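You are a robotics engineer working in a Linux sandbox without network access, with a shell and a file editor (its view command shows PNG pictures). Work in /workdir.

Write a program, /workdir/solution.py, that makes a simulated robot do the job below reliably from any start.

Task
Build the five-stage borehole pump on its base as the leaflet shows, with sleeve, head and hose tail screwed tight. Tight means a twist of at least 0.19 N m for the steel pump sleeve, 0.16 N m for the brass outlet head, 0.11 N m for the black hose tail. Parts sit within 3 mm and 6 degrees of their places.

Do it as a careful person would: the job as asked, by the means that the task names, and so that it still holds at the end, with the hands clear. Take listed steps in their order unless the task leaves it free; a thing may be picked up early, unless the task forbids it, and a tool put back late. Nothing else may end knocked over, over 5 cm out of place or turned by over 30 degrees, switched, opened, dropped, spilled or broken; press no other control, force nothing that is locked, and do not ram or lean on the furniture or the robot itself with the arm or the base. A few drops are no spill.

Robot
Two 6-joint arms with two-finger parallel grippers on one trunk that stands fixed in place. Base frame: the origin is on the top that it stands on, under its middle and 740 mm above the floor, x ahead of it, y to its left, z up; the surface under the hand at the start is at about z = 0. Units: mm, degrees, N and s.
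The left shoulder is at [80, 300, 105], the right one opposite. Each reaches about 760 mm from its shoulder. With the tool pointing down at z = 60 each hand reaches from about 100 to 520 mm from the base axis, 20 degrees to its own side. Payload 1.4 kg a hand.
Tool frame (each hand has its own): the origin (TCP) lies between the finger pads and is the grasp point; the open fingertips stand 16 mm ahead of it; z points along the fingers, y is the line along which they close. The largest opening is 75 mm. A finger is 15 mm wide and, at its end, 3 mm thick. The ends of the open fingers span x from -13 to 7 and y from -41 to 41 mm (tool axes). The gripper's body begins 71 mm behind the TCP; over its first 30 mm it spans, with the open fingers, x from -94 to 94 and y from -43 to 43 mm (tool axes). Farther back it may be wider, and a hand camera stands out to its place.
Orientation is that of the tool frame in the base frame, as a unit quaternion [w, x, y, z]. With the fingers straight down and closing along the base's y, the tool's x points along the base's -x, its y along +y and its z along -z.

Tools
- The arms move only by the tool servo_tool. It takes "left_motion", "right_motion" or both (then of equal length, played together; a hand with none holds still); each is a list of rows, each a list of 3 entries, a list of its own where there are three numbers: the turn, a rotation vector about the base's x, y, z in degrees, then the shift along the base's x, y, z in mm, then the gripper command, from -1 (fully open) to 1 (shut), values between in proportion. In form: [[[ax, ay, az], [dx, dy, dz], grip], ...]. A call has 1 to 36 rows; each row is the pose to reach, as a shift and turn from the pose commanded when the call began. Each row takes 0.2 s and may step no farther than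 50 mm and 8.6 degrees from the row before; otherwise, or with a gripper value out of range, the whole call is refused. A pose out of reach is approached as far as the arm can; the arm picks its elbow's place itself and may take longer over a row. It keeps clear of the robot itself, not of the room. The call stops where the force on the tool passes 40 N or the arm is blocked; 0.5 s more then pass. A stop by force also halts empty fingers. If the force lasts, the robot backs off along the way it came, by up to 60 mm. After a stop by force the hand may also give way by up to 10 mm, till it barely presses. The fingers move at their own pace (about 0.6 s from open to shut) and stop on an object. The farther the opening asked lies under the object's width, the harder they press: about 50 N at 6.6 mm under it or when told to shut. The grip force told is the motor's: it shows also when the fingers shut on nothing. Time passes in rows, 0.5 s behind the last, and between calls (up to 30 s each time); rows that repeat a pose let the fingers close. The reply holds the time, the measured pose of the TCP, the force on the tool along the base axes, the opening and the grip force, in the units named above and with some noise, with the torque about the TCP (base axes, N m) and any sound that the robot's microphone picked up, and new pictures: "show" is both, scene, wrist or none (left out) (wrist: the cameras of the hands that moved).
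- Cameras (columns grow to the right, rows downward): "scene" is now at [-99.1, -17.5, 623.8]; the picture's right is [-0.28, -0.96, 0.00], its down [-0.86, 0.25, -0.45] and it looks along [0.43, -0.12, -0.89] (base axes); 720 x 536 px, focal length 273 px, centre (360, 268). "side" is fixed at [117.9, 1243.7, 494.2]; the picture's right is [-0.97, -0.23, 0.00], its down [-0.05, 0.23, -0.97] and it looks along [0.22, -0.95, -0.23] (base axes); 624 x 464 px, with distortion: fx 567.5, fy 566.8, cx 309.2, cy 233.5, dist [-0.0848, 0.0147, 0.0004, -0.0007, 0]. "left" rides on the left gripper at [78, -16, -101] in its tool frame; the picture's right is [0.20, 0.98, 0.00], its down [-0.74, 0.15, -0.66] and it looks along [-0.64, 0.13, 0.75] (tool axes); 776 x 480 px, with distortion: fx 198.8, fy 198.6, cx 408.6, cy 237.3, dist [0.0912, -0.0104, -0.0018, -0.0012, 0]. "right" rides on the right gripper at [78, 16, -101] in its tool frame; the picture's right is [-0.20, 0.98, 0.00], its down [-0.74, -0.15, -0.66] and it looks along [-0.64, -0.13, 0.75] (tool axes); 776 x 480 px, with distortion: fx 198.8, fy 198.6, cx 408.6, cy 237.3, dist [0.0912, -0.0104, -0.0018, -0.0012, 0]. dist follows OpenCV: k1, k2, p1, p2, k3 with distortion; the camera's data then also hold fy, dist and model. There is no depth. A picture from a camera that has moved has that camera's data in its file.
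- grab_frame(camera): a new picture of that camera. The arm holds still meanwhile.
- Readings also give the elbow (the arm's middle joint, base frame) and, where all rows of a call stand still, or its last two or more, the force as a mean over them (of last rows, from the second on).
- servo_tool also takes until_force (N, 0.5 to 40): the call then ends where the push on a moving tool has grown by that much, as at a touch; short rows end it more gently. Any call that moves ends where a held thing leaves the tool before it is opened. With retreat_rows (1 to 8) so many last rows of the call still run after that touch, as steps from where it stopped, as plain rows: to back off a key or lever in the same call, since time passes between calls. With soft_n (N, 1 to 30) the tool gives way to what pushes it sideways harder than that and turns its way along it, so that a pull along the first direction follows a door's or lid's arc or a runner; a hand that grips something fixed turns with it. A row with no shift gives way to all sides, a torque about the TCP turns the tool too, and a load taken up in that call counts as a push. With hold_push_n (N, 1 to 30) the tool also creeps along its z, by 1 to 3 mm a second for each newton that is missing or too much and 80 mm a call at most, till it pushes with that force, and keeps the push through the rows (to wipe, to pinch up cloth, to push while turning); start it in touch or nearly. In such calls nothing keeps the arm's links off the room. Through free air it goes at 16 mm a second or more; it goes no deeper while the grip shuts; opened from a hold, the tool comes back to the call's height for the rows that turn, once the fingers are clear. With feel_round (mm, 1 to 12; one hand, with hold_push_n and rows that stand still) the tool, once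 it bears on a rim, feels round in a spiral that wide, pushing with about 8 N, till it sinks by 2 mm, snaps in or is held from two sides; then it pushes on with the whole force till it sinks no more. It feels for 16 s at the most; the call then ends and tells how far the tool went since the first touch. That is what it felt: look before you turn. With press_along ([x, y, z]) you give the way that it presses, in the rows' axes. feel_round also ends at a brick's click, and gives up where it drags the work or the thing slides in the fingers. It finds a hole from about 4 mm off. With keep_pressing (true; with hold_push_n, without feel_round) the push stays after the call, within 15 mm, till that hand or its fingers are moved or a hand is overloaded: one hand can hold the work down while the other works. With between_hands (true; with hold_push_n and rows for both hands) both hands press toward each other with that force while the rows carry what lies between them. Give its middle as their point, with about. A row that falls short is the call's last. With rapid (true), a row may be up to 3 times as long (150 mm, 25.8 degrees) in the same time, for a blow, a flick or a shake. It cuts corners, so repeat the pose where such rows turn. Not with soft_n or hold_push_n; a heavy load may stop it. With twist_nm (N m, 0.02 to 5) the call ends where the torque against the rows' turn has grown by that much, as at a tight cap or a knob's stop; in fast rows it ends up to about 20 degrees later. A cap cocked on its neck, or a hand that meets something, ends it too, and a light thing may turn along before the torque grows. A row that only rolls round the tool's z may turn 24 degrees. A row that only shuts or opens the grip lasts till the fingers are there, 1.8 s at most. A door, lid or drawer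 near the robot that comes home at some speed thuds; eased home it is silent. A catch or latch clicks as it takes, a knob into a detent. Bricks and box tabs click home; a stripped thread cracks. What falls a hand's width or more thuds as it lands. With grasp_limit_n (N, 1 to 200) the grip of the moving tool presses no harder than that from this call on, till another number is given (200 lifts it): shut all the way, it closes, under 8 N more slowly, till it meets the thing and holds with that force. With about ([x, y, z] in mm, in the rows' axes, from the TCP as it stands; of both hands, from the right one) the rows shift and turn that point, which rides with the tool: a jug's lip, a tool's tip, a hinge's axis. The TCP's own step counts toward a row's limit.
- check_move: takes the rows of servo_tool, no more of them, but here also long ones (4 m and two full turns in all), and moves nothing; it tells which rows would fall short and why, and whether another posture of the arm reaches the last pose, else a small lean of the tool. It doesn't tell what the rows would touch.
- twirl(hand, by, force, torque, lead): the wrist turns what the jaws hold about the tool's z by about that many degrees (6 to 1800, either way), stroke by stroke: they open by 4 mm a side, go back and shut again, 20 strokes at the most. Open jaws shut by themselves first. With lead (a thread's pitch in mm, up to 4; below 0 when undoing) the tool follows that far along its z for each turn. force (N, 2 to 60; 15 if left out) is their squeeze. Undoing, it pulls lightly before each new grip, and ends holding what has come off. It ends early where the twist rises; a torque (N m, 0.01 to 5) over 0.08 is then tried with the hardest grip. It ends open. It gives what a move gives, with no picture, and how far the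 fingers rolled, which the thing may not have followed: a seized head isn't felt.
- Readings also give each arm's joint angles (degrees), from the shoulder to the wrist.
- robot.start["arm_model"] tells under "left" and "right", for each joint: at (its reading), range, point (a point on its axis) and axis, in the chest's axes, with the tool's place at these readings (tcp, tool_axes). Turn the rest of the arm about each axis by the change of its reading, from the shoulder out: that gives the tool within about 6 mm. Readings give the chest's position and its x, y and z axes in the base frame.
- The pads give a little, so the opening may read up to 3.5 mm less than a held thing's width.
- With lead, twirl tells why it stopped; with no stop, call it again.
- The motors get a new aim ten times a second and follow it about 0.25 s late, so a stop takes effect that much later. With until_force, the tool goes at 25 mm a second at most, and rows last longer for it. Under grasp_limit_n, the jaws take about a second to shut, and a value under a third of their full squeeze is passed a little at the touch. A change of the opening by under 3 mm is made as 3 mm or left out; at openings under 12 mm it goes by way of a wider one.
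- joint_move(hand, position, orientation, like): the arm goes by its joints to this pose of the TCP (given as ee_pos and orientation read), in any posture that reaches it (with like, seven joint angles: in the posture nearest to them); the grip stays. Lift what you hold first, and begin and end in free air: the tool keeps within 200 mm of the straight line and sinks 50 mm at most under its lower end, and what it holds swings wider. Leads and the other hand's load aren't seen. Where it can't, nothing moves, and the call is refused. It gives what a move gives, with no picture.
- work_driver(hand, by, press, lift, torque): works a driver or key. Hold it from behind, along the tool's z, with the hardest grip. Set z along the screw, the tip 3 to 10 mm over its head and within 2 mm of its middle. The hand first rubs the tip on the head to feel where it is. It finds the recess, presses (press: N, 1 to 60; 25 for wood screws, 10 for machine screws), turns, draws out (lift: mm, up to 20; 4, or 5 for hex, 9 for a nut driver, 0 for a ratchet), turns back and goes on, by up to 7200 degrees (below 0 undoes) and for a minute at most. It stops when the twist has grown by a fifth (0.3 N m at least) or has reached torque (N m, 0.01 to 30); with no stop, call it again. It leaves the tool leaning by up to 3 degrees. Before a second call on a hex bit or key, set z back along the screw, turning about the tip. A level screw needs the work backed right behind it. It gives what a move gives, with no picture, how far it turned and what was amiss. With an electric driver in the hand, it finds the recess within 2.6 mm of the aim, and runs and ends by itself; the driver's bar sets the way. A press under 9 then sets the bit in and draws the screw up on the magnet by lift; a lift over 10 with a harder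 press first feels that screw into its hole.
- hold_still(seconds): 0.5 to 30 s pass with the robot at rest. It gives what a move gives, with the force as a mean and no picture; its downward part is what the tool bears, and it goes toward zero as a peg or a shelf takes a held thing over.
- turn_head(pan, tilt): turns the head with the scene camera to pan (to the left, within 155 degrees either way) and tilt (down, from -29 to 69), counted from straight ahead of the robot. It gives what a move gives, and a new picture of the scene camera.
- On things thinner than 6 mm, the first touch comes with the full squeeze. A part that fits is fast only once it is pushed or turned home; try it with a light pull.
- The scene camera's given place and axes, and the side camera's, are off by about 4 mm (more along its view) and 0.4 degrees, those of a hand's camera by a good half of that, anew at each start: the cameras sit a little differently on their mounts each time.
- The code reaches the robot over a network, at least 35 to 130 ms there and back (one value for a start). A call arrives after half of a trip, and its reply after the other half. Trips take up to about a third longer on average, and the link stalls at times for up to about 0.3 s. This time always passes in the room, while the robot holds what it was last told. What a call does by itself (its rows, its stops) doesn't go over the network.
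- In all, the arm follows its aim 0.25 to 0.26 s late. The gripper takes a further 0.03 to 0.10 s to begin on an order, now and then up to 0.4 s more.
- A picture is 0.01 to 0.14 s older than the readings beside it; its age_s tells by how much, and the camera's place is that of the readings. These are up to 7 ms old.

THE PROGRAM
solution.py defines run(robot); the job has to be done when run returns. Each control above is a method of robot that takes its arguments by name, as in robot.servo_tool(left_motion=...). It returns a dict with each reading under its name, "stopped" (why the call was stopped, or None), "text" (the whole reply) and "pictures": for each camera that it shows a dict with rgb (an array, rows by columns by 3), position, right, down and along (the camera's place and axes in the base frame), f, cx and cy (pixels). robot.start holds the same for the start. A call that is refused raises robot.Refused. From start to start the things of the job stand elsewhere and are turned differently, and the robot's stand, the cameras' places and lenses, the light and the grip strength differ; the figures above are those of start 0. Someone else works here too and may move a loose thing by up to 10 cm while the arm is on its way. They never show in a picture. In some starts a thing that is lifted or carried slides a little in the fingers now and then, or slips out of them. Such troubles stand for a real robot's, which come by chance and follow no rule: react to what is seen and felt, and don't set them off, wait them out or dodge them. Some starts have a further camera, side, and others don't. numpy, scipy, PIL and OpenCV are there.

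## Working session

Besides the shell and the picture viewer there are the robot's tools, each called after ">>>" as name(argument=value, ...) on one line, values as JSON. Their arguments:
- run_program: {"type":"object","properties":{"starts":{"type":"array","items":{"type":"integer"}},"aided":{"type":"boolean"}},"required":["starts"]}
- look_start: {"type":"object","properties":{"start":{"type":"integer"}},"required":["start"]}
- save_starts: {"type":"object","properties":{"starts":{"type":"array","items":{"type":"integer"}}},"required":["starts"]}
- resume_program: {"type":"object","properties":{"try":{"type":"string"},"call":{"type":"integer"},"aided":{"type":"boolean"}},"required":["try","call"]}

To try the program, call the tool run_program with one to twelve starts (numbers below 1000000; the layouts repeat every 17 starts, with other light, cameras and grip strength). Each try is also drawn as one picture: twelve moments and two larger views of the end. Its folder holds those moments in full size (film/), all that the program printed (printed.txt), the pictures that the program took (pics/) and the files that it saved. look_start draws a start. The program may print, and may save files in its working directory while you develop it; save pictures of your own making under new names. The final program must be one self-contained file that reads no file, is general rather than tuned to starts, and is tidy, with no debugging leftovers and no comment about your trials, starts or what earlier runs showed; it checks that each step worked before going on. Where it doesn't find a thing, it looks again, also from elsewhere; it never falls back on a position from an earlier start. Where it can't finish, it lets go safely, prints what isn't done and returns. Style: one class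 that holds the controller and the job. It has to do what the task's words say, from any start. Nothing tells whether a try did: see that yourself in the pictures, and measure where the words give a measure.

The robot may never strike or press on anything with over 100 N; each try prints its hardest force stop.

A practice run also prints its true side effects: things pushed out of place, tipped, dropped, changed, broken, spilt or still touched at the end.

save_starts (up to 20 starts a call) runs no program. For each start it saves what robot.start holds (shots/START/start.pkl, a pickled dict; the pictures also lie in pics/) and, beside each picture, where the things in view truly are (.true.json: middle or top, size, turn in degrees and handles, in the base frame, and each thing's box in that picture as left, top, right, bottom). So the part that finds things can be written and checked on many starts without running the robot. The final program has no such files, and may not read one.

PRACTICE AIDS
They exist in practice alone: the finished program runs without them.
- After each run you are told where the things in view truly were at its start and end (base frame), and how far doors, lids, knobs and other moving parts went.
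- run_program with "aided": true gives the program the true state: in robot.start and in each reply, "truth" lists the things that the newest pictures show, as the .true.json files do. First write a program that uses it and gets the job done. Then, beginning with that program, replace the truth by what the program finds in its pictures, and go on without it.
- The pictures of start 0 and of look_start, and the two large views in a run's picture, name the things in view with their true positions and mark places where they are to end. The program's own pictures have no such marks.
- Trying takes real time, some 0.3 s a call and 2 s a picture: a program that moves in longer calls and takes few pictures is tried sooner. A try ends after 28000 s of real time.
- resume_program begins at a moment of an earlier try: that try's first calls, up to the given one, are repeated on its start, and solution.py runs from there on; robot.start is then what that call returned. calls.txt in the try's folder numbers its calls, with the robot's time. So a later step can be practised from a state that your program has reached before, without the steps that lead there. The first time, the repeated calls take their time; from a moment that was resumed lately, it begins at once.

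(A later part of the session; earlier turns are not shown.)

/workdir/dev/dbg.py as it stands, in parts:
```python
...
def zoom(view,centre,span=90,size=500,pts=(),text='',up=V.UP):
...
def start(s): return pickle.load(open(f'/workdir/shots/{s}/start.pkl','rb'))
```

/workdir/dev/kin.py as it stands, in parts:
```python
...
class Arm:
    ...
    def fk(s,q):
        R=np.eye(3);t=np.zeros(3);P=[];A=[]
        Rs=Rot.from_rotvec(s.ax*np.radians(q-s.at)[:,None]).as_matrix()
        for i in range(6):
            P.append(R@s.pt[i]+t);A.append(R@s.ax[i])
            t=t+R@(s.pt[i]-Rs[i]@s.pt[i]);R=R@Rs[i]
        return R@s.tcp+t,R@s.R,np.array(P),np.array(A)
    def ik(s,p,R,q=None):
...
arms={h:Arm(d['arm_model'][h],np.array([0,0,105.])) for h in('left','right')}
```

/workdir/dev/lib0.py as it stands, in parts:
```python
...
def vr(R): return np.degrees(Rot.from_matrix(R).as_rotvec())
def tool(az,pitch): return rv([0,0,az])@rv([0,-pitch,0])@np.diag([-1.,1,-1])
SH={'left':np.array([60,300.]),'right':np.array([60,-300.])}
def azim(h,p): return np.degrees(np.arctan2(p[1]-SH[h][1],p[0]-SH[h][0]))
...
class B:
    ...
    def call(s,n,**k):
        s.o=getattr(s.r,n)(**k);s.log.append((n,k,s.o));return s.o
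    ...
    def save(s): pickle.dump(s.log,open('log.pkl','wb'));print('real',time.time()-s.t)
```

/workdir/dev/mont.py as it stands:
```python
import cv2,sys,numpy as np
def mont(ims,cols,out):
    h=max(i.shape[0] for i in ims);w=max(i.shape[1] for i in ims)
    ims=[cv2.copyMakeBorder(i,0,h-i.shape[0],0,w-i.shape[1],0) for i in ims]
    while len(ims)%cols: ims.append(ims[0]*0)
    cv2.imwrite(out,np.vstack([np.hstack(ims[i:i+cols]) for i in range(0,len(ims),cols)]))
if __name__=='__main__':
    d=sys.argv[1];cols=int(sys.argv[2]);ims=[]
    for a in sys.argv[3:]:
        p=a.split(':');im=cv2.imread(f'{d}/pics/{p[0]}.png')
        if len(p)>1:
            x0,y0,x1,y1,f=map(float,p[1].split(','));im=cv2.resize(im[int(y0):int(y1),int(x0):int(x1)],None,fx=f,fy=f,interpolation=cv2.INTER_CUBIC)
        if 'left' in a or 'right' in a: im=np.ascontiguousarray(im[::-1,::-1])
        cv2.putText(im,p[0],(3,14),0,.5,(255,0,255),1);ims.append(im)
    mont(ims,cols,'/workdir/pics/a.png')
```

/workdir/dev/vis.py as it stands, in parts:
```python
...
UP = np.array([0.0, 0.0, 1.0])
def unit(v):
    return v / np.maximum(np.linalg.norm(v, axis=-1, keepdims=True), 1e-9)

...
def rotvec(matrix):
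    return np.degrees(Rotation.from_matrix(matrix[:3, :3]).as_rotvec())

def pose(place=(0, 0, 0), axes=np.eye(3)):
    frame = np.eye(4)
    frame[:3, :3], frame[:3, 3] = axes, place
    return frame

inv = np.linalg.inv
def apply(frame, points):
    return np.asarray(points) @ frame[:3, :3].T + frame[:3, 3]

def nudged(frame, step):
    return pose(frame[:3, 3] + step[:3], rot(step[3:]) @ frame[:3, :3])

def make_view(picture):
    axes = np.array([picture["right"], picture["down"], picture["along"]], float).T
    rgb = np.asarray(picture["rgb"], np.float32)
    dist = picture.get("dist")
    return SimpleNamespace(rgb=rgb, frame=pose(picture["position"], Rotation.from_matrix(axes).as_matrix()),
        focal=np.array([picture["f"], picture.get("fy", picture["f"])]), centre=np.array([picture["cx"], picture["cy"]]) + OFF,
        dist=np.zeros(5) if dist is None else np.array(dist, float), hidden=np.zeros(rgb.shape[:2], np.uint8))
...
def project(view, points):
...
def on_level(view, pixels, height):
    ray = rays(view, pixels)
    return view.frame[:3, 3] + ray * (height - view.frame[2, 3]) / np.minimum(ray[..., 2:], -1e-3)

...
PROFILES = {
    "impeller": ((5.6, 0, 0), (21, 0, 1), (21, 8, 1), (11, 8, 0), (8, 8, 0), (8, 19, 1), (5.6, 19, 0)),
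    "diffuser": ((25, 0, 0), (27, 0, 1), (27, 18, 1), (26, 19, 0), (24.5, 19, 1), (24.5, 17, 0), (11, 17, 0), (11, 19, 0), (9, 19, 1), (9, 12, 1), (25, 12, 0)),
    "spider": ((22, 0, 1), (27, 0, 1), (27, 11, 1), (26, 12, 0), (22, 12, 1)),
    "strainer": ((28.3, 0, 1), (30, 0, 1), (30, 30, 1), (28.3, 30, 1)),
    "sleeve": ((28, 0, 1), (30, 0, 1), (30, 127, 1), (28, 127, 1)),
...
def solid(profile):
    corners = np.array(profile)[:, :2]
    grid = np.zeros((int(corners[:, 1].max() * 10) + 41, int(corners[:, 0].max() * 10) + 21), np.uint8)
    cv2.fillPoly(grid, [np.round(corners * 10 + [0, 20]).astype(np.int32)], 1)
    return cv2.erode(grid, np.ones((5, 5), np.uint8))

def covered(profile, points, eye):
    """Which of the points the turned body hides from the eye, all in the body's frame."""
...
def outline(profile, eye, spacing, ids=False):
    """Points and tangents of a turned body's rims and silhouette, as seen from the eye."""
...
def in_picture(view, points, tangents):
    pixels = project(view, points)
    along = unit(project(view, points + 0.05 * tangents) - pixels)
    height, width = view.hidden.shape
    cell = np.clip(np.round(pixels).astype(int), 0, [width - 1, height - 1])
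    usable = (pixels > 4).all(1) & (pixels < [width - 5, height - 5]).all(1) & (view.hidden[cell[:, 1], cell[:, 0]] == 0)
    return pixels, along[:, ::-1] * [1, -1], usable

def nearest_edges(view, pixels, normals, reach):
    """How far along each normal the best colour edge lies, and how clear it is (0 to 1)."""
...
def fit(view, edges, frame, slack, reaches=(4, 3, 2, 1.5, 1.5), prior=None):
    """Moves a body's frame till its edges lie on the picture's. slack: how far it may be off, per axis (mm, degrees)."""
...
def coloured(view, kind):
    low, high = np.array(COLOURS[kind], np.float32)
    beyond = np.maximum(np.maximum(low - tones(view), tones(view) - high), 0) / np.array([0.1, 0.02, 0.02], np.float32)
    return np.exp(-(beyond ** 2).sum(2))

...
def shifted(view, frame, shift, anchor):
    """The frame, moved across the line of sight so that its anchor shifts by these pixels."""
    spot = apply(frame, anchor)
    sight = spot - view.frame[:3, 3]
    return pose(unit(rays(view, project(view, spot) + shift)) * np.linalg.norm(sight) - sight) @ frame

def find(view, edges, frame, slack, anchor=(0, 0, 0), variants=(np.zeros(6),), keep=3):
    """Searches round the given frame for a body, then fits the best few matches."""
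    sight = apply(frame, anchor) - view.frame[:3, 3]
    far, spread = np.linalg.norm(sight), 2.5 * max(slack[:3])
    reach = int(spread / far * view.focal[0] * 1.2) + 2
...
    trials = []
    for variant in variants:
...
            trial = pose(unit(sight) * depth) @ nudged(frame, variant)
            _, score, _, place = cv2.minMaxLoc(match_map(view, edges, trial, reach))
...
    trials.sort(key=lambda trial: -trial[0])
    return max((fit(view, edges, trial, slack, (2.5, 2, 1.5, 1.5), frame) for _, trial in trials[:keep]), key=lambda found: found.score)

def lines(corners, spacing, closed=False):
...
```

View /workdir/pics/a.png

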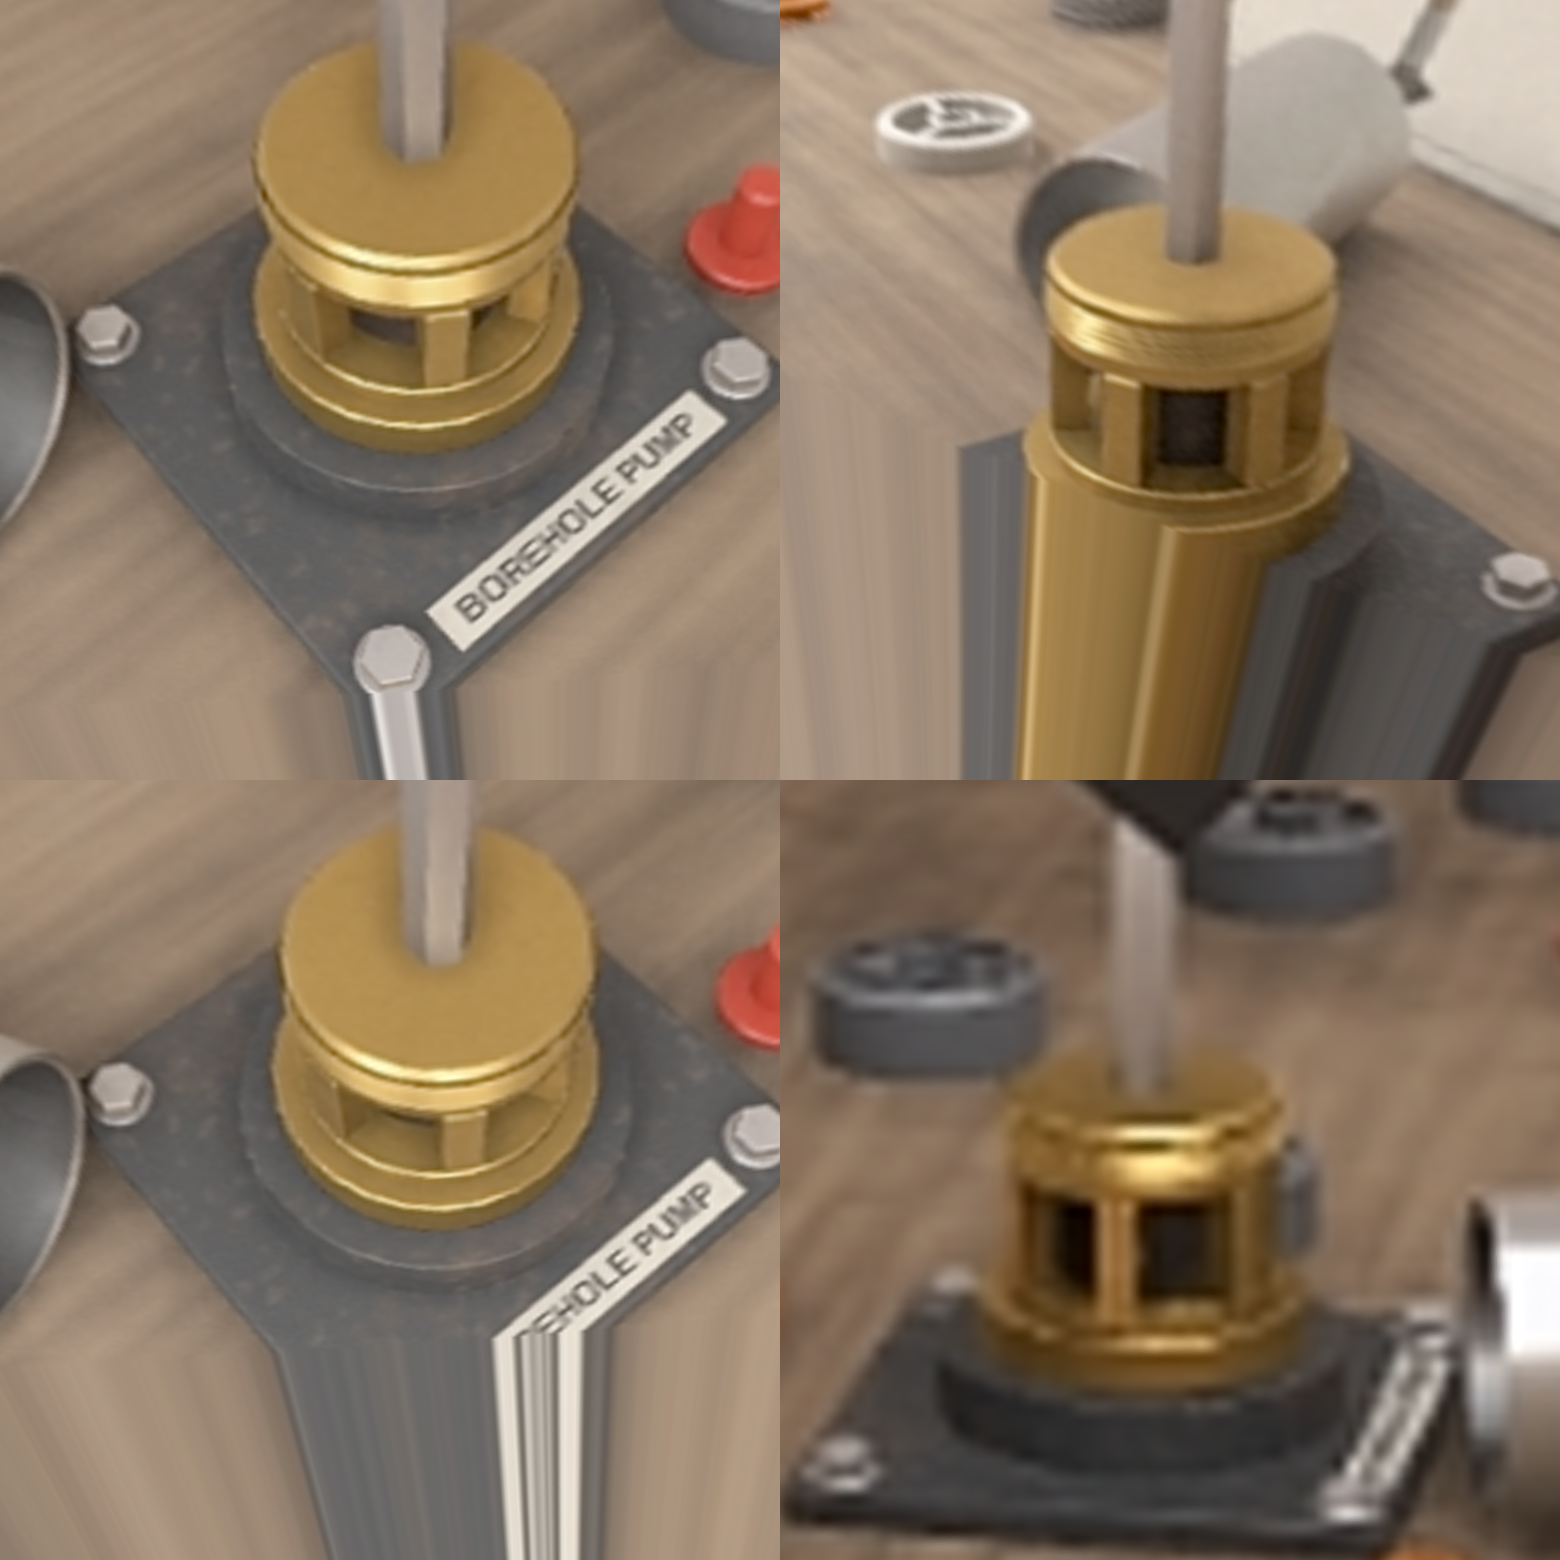

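```bash
cd /workdir/dev; df -h /workdir | tail -1; cat >> vis.py <<'E'

PROFILES["base"] = ((0, 6, 0), (40, 6, 0), (40, 20, 0), (32, 20, 1), (32, 28, 1), (27, 28, 0), (27, 56, 0), (27.5, 56, 1), (27.5, 70, 1), (5.4, 70, 0), (5.4, 164, 0), (3.6, 166, 0), (3.6, 178, 1), (0, 178, 0))
PLATE = [55, 6, -52, -42, 35, 45, 7.5, 7.5]

def base_edges(view, frame):
    eye = apply(inv(frame), view.frame[:3, 3])
    spacing = 2 * np.linalg.norm(eye - UP * 60) / view.focal[0]
    half, thick, x0, x1, y1, bolt, washer, high = PLATE
    square = np.array([(1, 1), (-1, 1), (-1, -1), (1, -1)])
    flat = [lines([(x0, y1, thick), (x1, y1, thick), (x1, -y1, thick), (x0, -y1, thick)], spacing, True)]
    for first, last in zip(square, np.roll(square, -1, 0)):
        z = 0 if (first + last) @ eye[:2] / 2 > half else thick
        flat.append(lines([(*first * half, z), (*last * half, z)], spacing))
        turn = np.linspace(0, 2 * np.pi, int(45 / spacing), endpoint=False)
        ring = np.c_[np.cos(turn), np.sin(turn), 0 * turn]
        ring = ring[ring[:, :2] @ unit(eye[:2] - first * bolt) > -0.3]
        flat.append((ring * washer + (*first * bolt, high), np.cross(UP, ring)))
    points, tangents = map(np.vstack, zip(*flat))
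    seen = ~covered(PROFILES["base"], points, eye)
    return tuple(map(np.vstack, zip((points[seen], tangents[seen]), outline(PROFILES["base"], eye, spacing))))

def silhouette(view, profile, frame, corner, size):
    mask = np.zeros((size[1], size[0]), np.uint8)
    turn = np.linspace(0, 2 * np.pi, 24, endpoint=False)
    rims = project(view, apply(frame, [np.c_[r * np.cos(turn), r * np.sin(turn), 0 * turn + z] for r, z, _ in profile]))
    for k in range(len(profile) - 1):
        hull = cv2.convexHull(np.round(np.clip(rims[k:k + 2].reshape(-1, 2) - corner, -9999, 9999)).astype(np.int32))
        cv2.fillConvexPoly(mask, hull, 1)
    return mask

def find_base(view):
    brass = cv2.blur(coloured(view, "head"), (7, 7)) > 0.5
    _, _, stats, middles = cv2.connectedComponentsWithStats(brass.astype(np.uint8))
    best = []
    for middle in middles[1:][stats[1:, 4] > 40]:
        spot = on_level(view, middle, 55)
        if 150 < spot[0] < 560 and abs(spot[1]) < 450:
            best.append(find(view, base_edges, pose(spot * [1, 1, 0]), [12, 12, 0.1, 0.1, 0.1, 10], variants=[(0, 0, 0, 0, 0, yaw) for yaw in range(-20, 21, 5)], keep=2))
    return max(best, key=lambda found: found.score, default=None)
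E
sed -i 's/return pose(frame\[:3, 3\] + step\[:3\], rot(step\[3:\])/return pose(frame[:3, 3] + step[:3], rot(step[3:])/' vis.py
python3 - <<'E'
import re
s=open('vis.py').read()
s=s.replace("""            trials.append((score, shifted(view, trial, np.array(place) - reach, anchor)))""","""            trial = shifted(view, trial, np.array(place) - reach, anchor)
            if slack[2] < 1:
                ray = apply(trial, anchor) - view.frame[:3, 3]
                trial = pose(ray * (frame[2, 3] - trial[2, 3]) / ray[2]) @ trial
            trials.append((score, trial))""")
s=s.replace("""        for depth in np.linspace(-1, 1, 2 * int(min(spread / far / 0.025, 4)) + 1) * min(spread, far / 10) * (spread / far > 0.025):""","""        for depth in np.arange(-depths, depths + 1) * 0.025 * far:""")
s=s.replace("""    trials = []
    for variant""","""    depths = 0 if slack[2] < 1 else min(int(spread / far / 0.025), 5)
    trials = []
    for variant""")
open('vis.py','w').write(s)
E
cat > t8.py <<'E'
from dbg import *
from vis import *
import time
ims=[]
for s in range(17):
    v=make_view(start(s)['pictures']['scene']);t=time.time();r=find_base(v);F=r.frame
    print(s,round(r.score,2),F[:3,3],rotvec(F),round(time.time()-t,2))
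    ims.append(zoom(v,apply(F,[0,0,70]),220,380,[apply(F,base_edges(v,F)[0])],str(s)))
mont(ims[:4],4,'/workdir/pics/a.png')
from kin import arms
for q in [(-20,-45,100,55,90,0),(-25,-55,110,45,90,0)]:print(arms['left'].fk(np.array(q,float))[::2])
E
python3 t8.py
```

```text
/dev/vda        252G  1.5G   80G   2% /
0 0.52 [379.89 -16.91   0.  ] [ 0.02 -0.01 -0.44] 0.24
1 0.59 [383.53 -15.23  -0.  ] [ 0.03 -0.   -5.5 ] 0.22
2 0.56 [363.55 -18.63   0.  ] [-0.01  0.01  0.04] 0.22
3 0.6 [373.93 -18.07   0.  ] [-0.01  0.01 -3.01] 0.19
4 0.6 [ 378.16 -120.96    0.  ] [-0.02 -0.    4.07] 0.21
5 0.64 [376.71 -20.91  -0.  ] [ 0.02 -0.    4.71] 0.22
6 0.6 [371.92 -75.02  -0.  ] [-0.   0.  -6.5] 0.19
7 0.62 [371.23 -31.11   0.  ] [-0.01  0.   -4.07] 0.15
8 0.53 [373.   -22.49  -0.  ] [-0.01 -0.01 -4.9 ] 0.2
9 0.55 [380.06 -21.64  -0.  ] [ 0.   -0.01 -5.17] 0.21
10 0.64 [380.74  83.63   0.  ] [ 0.03 -0.    0.41] 0.21
11 0.54 [379.77 -14.8   -0.  ] [ 0.01 -0.   -5.88] 0.22
12 0.6 [378.64 -19.12   0.  ] [-0.01  0.   -4.7 ] 0.2
13 0.52 [378.15 -16.74   0.  ] [ 0.01  0.01 -0.45] 0.15
14 0.55 [375.08 -15.59  -0.  ] [ 0.03 -0.01  4.75] 0.2
15 0.58 [ 375.17 -223.23    0.  ] [0.02 0.   0.55] 0.14
16 0.55 [ 387.47 -123.17    0.  ] [ 0.01 -0.   -6.47] 0.14
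(array([257.7 , 371.97, 357.89]), array([[ 60.  , 300.  ,  64.1 ],
       [ 78.8 , 306.83, 105.  ],
       [-96.65, 242.9 , 291.75],
       [ 59.58, 299.78, 481.42],
       [137.6 , 328.26, 493.15],
       [156.07, 334.98, 444.03]]))
(array([240.39, 384.13, 361.12]), array([[  60.  ,  300.  ,   64.1 ],
       [  78.13,  308.45,  105.  ],
       [-117.89,  216.96,  256.48],
       [  32.79,  287.23,  446.16],
       [ 105.03,  321.01,  472.13],
       [ 130.31,  332.8 ,  427.17]]))
```

View /workdir/pics/a.png

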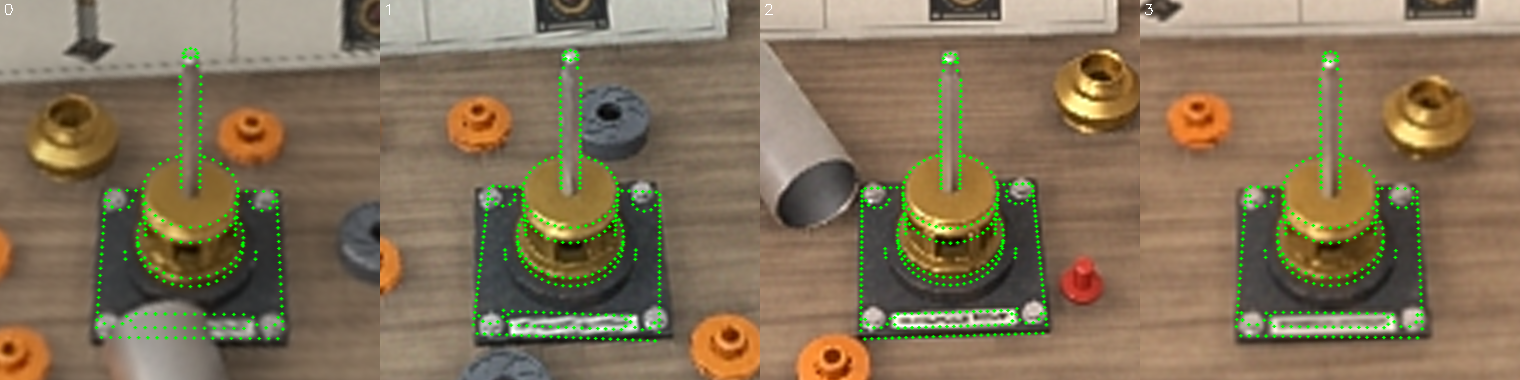

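```bash
cd /workdir; sed -i 's/^PLATE = .*/PLATE = [58, 6, -53, -42, 38, 47, 7.5, 7.5]/' dev/vis.py; cat > dev/e3.py <<'E'
import sys;sys.path.insert(0,'/workdir/dev')
from kin import Arm
import vis
def run(robot):
    b=B(robot)
    try:
        arms={h:Arm(robot.start['arm_model'][h],np.array([0,0,105.])) for h in SH}
        def jm(h,q,**k):
            a=arms[h];q0=np.delete(b.o[h+'_joint angles'],2);p0,R0=a.fk(q0)[:2];rows=[]
            p1,R1=a.fk(np.array(q,float))[:2]
            n=int(max(np.linalg.norm(vr(R1@R0.T))/6,np.linalg.norm(p1-p0)/35,abs(q-q0).max()/10))+1
            for f in list(np.linspace(0,1,n+1)[1:])+[1]:
                p,R=a.fk(q0+f*(q-q0))[:2];rows.append([vr(R@R0.T).tolist(),(p-p0).tolist(),-1])
            b.call('servo_tool',**{h+'_motion':rows},**k)
            if b.o['stopped']: print(b.o['stopped'])
        park=np.array([-15,-45,100,55,90,0.])
        for h in SH: jm(h,park)
        o=b.call('turn_head',pan=0,tilt=54)
        base=vis.find_base(vis.make_view(o['pictures']['scene'])).frame[:3,3]
        for h in SH:
            az=azim(h,base)
            for back,z,pitch,da in[(90,240,35,0),(90,150,35,0),(80,150,40,-35),(80,150,40,35),(60,130,55,0),(40,130,35,0),(60,220,30,0),(0,220,35,0),(90,260,40,0)]:
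                u=np.array([np.cos(np.radians(az+da)),np.sin(np.radians(az+da)),0])
                for pp in range(pitch,80,4):
                    q,m=arms[h].ik(base-u*back+[0,0,z],tool(az+da,pp))
                    if m>3: break
                jm(h,q,**({'show':'wrist'} if z<250 else {}))
            jm(h,park)
    finally: b.save()
E
cat dev/lib0.py dev/e3.py > solution.py
```

```text
(no output)
```

>>> run_program(starts=[0,4,10,15], aided=true)

```text
start 0: the program ran to its end; ended at 49 s after 23 calls; force stops 0; side effects: none; picture: runs/005_start0/film.png
truly, at the start (base frame, mm): strainer ring middle [620.0, 354.0, 15.0], turned -159.0 degrees; orange stage impeller middle [477.0, -60.0, 9.0], turned 16.0 degrees; grey diffuser middle [241.0, -212.0, 10.0], turned -24.0 degrees; orange stage impeller middle [331.0, 183.0, 9.0], turned 170.0 degrees; grey diffuser middle [384.0, -138.0, 10.0], turned -103.0 degrees; orange stage impeller middle [370.0, 257.0, 9.0], turned 167.0 degrees; grey diffuser middle [352.0, -476.0, 10.0], turned 175.0 degrees; orange stage impeller middle [376.0, 111.0, 9.0], turned -81.0 degrees; grey diffuser middle [408.0, -392.0, 10.0], turned -75.0 degrees; orange stage impeller middle [299.0, 82.0, 9.0], turned -155.0 degrees; grey diffuser middle [466.0, -256.0, 10.0], turned 17.0 degrees; white bearing spider middle [515.0, 268.0, 6.0], turned -93.0 degrees; red check valve middle [322.0, -351.0, 13.0], turned -140.0 degrees; steel pump sleeve middle [240.0, -19.0, 30.0], turned -163.0 degrees; brass outlet head middle [466.0, 57.0, 19.0], turned -85.0 degrees; black hose tail middle [215.0, -310.0, 23.0], turned -154.0 degrees
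truly, at the end (base frame, mm): strainer ring middle [620.0, 354.0, 15.0], turned -159.0 degrees; orange stage impeller middle [477.0, -60.0, 9.0], turned 16.0 degrees; grey diffuser middle [241.0, -212.0, 10.0], turned -24.0 degrees; orange stage impeller middle [331.0, 183.0, 9.0], turned 170.0 degrees; grey diffuser middle [384.0, -138.0, 10.0], turned -103.0 degrees; orange stage impeller middle [370.0, 257.0, 9.0], turned 167.0 degrees; grey diffuser middle [352.0, -476.0, 10.0], turned 175.0 degrees; orange stage impeller middle [376.0, 111.0, 9.0], turned -81.0 degrees; grey diffuser middle [408.0, -392.0, 10.0], turned -75.0 degrees; orange stage impeller middle [299.0, 82.0, 9.0], turned -155.0 degrees; grey diffuser middle [466.0, -256.0, 10.0], turned 17.0 degrees; white bearing spider middle [515.0, 268.0, 6.0], turned -93.0 degrees; red check valve middle [322.0, -351.0, 13.0], turned -140.0 degrees; steel pump sleeve middle [240.0, -19.0, 30.0], turned -163.0 degrees; brass outlet head middle [466.0, 57.0, 19.0], turned -85.0 degrees; black hose tail middle [215.0, -310.0, 23.0], turned -154.0 degrees
real 33.801409006118774

start 4: the program ran to its end; ended at 49 s after 23 calls; force stops 0; side effects: none; picture: runs/005_start4/film.png
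truly, at the start (base frame, mm): strainer ring middle [409.0, 316.0, 15.0], turned -162.0 degrees; orange stage impeller middle [578.0, 189.0, 9.0], turned -116.0 degrees; grey diffuser middle [217.0, -202.0, 10.0], turned 84.0 degrees; orange stage impeller middle [180.0, 165.0, 9.0], turned 54.0 degrees; grey diffuser middle [273.0, -349.0, 10.0], turned 25.0 degrees; orange stage impeller middle [296.0, 116.0, 9.0], turned 118.0 degrees; grey diffuser middle [414.0, -220.0, 10.0], turned 155.0 degrees; orange stage impeller middle [374.0, 198.0, 9.0], turned -33.0 degrees; grey diffuser middle [473.0, -93.0, 10.0], turned 120.0 degrees; orange stage impeller middle [407.0, 126.0, 9.0], turned 164.0 degrees; grey diffuser middle [408.0, -475.0, 10.0], turned 143.0 degrees; white bearing spider middle [285.0, -21.0, 6.0], turned -96.0 degrees; red check valve middle [162.0, -434.0, 13.0], turned 41.0 degrees; steel pump sleeve middle [398.0, 28.0, 64.0], turned -76.0 degrees; brass outlet head middle [444.0, -318.0, 19.0], turned 27.0 degrees; black hose tail middle [497.0, -464.0, 23.0], turned -48.0 degrees
truly, at the end (base frame, mm): strainer ring middle [409.0, 316.0, 15.0], turned -162.0 degrees; orange stage impeller middle [578.0, 189.0, 9.0], turned -116.0 degrees; grey diffuser middle [217.0, -202.0, 10.0], turned 84.0 degrees; orange stage impeller middle [180.0, 165.0, 9.0], turned 54.0 degrees; grey diffuser middle [273.0, -349.0, 10.0], turned 25.0 degrees; orange stage impeller middle [296.0, 116.0, 9.0], turned 118.0 degrees; grey diffuser middle [414.0, -220.0, 10.0], turned 155.0 degrees; orange stage impeller middle [374.0, 198.0, 9.0], turned -33.0 degrees; grey diffuser middle [473.0, -93.0, 10.0], turned 120.0 degrees; orange stage impeller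 middle [407.0, 126.0, 9.0], turned 164.0 degrees; grey diffuser middle [408.0, -475.0, 10.0], turned 143.0 degrees; white bearing spider middle [285.0, -21.0, 6.0], turned -96.0 degrees; red check valve middle [162.0, -434.0, 13.0], turned 41.0 degrees; steel pump sleeve middle [398.0, 28.0, 64.0], turned -76.0 degrees; brass outlet head middle [444.0, -318.0, 19.0], turned 27.0 degrees; black hose tail middle [497.0, -464.0, 23.0], turned -48.0 degrees
real 34.667670488357544

start 10: the program ran to its end; ended at 48 s after 23 calls; force stops 0; side effects: none; picture: runs/005_start10/film.png
truly, at the start (base frame, mm): strainer ring middle [432.0, 223.0, 15.0], turned 180.0 degrees; orange stage impeller middle [194.0, -96.0, 9.0], turned -2.0 degrees; grey diffuser middle [375.0, -97.0, 10.0], turned 55.0 degrees; orange stage impeller middle [345.0, 168.0, 9.0], turned 151.0 degrees; grey diffuser middle [502.0, -70.0, 10.0], turned -82.0 degrees; orange stage impeller middle [291.0, 71.0, 9.0], turned -180.0 degrees; grey diffuser middle [468.0, 46.0, 10.0], turned 12.0 degrees; orange stage impeller middle [186.0, 212.0, 9.0], turned -156.0 degrees; grey diffuser middle [475.0, 130.0, 10.0], turned -27.0 degrees; orange stage impeller middle [269.0, 282.0, 9.0], turned -29.0 degrees; grey diffuser middle [308.0, -234.0, 10.0], turned 123.0 degrees; white bearing spider middle [408.0, 489.0, 6.0], turned -94.0 degrees; red check valve middle [626.0, -147.0, 13.0], turned -6.0 degrees; steel pump sleeve middle [582.0, 451.0, 30.0], turned -86.0 degrees; brass outlet head middle [556.0, -321.0, 19.0], turned -81.0 degrees; black hose tail middle [438.0, -273.0, 23.0], turned 122.0 degrees
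truly, at the end (base frame, mm): strainer ring middle [432.0, 223.0, 15.0], turned 180.0 degrees; orange stage impeller middle [194.0, -96.0, 9.0], turned -2.0 degrees; grey diffuser middle [375.0, -97.0, 10.0], turned 55.0 degrees; orange stage impeller middle [345.0, 168.0, 9.0], turned 151.0 degrees; grey diffuser middle [502.0, -70.0, 10.0], turned -82.0 degrees; orange stage impeller middle [291.0, 71.0, 9.0], turned -180.0 degrees; grey diffuser middle [468.0, 46.0, 10.0], turned 12.0 degrees; orange stage impeller middle [186.0, 212.0, 9.0], turned -156.0 degrees; grey diffuser middle [475.0, 130.0, 10.0], turned -27.0 degrees; orange stage impeller middle [269.0, 282.0, 9.0], turned -29.0 degrees; grey diffuser middle [308.0, -234.0, 10.0], turned 123.0 degrees; white bearing spider middle [408.0, 489.0, 6.0], turned -94.0 degrees; red check valve middle [626.0, -147.0, 13.0], turned -6.0 degrees; steel pump sleeve middle [582.0, 451.0, 30.0], turned -86.0 degrees; brass outlet head middle [556.0, -321.0, 19.0], turned -81.0 degrees; black hose tail middle [438.0, -273.0, 23.0], turned 122.0 degrees
real 33.16470551490784

start 15: the program crashed; ended at 8 s after 4 calls; force stops 0; side effects: none; picture: runs/005_start15/film.png
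truly, at the start (base frame, mm): strainer ring middle [427.0, 145.0, 15.0], turned -122.0 degrees; orange stage impeller middle [267.0, -319.0, 9.0], turned -136.0 degrees; grey diffuser middle [244.0, -159.0, 10.0], turned 33.0 degrees; orange stage impeller middle [132.0, 35.0, 9.0], turned 91.0 degrees; grey diffuser middle [142.0, -442.0, 10.0], turned 149.0 degrees; orange stage impeller middle [617.0, 96.0, 9.0], turned -175.0 degrees; grey diffuser middle [485.0, -396.0, 10.0], turned -70.0 degrees; orange stage impeller middle [458.0, -282.0, 9.0], turned -3.0 degrees; grey diffuser middle [536.0, -574.0, 10.0], turned 166.0 degrees; orange stage impeller middle [282.0, 196.0, 9.0], turned 58.0 degrees; grey diffuser middle [422.0, -583.0, 10.0], turned -37.0 degrees; white bearing spider middle [319.0, 19.0, 6.0], turned -170.0 degrees; red check valve middle [412.0, -380.0, 13.0], turned 158.0 degrees; steel pump sleeve middle [456.0, -98.0, 30.0], turned -133.0 degrees; brass outlet head middle [342.0, -488.0, 19.0], turned -75.0 degrees; black hose tail middle [341.0, -304.0, 23.0], turned -75.0 degrees
truly, at the end (base frame, mm): strainer ring middle [427.0, 145.0, 15.0], turned -122.0 degrees; orange stage impeller middle [267.0, -319.0, 9.0], turned -136.0 degrees; grey diffuser middle [244.0, -159.0, 10.0], turned 33.0 degrees; orange stage impeller middle [132.0, 35.0, 9.0], turned 91.0 degrees; grey diffuser middle [142.0, -442.0, 10.0], turned 149.0 degrees; orange stage impeller middle [617.0, 96.0, 9.0], turned -175.0 degrees; grey diffuser middle [485.0, -396.0, 10.0], turned -70.0 degrees; orange stage impeller middle [458.0, -282.0, 9.0], turned -3.0 degrees; grey diffuser middle [536.0, -574.0, 10.0], turned 166.0 degrees; orange stage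 impeller middle [282.0, 196.0, 9.0], turned 58.0 degrees; grey diffuser middle [422.0, -583.0, 10.0], turned -37.0 degrees; white bearing spider middle [319.0, 19.0, 6.0], turned -170.0 degrees; red check valve middle [412.0, -380.0, 13.0], turned 158.0 degrees; steel pump sleeve middle [456.0, -98.0, 30.0], turned -133.0 degrees; brass outlet head middle [342.0, -488.0, 19.0], turned -75.0 degrees; black hose tail middle [341.0, -304.0, 23.0], turned -75.0 degrees
real 5.490719556808472
Traceback (most recent call last):
  File "solution.py", line 53, in run
    jm(h,q,**({'show':'wrist'} if z<250 else {}))
    ~~^^^^^^^^^^^^^^^^^^^^^^^^^^^^^^^^^^^^^^^^^^^
  File "solution.py", line 40, in jm
    b.call('servo_tool',**{h+'_motion':rows},**k)
    ~~~~~~^^^^^^^^^^^^^^^^^^^^^^^^^^^^^^^^^^^^^^^
  File "solution.py", line 13, in call
    s.o=getattr(s.r,n)(**k);s.log.append((n,k,s.o));return s.o
        ~~~~~~~~~~~~~~^^^^^
Refused: row 14 steps farther than a row can; nothing moved
```

```bash
ls -l --time-style=full-iso /workdir/runs/*/log.pkl
```

```text
-rw-r--r-- 1 agent agent 19552412 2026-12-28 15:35:35.219261909 +0000 /workdir/runs/003_start2/log.pkl
-rw-r--r-- 1 agent agent 12177946 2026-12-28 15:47:10.643291240 +0000 /workdir/runs/004_start2/log.pkl
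-rw-r--r-- 1 agent agent 23424839 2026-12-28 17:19:58.295526075 +0000 /workdir/runs/005_start0/log.pkl
-rw-r--r-- 1 agent agent 23424949 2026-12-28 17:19:57.515526042 +0000 /workdir/runs/005_start10/log.pkl
-rw-r--r-- 1 agent agent  5441646 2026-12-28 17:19:29.421675045 +0000 /workdir/runs/005_start15/log.pkl
-rw-r--r-- 1 agent agent 23424912 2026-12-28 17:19:58.119526067 +0000 /workdir/runs/005_start4/log.pkl
```

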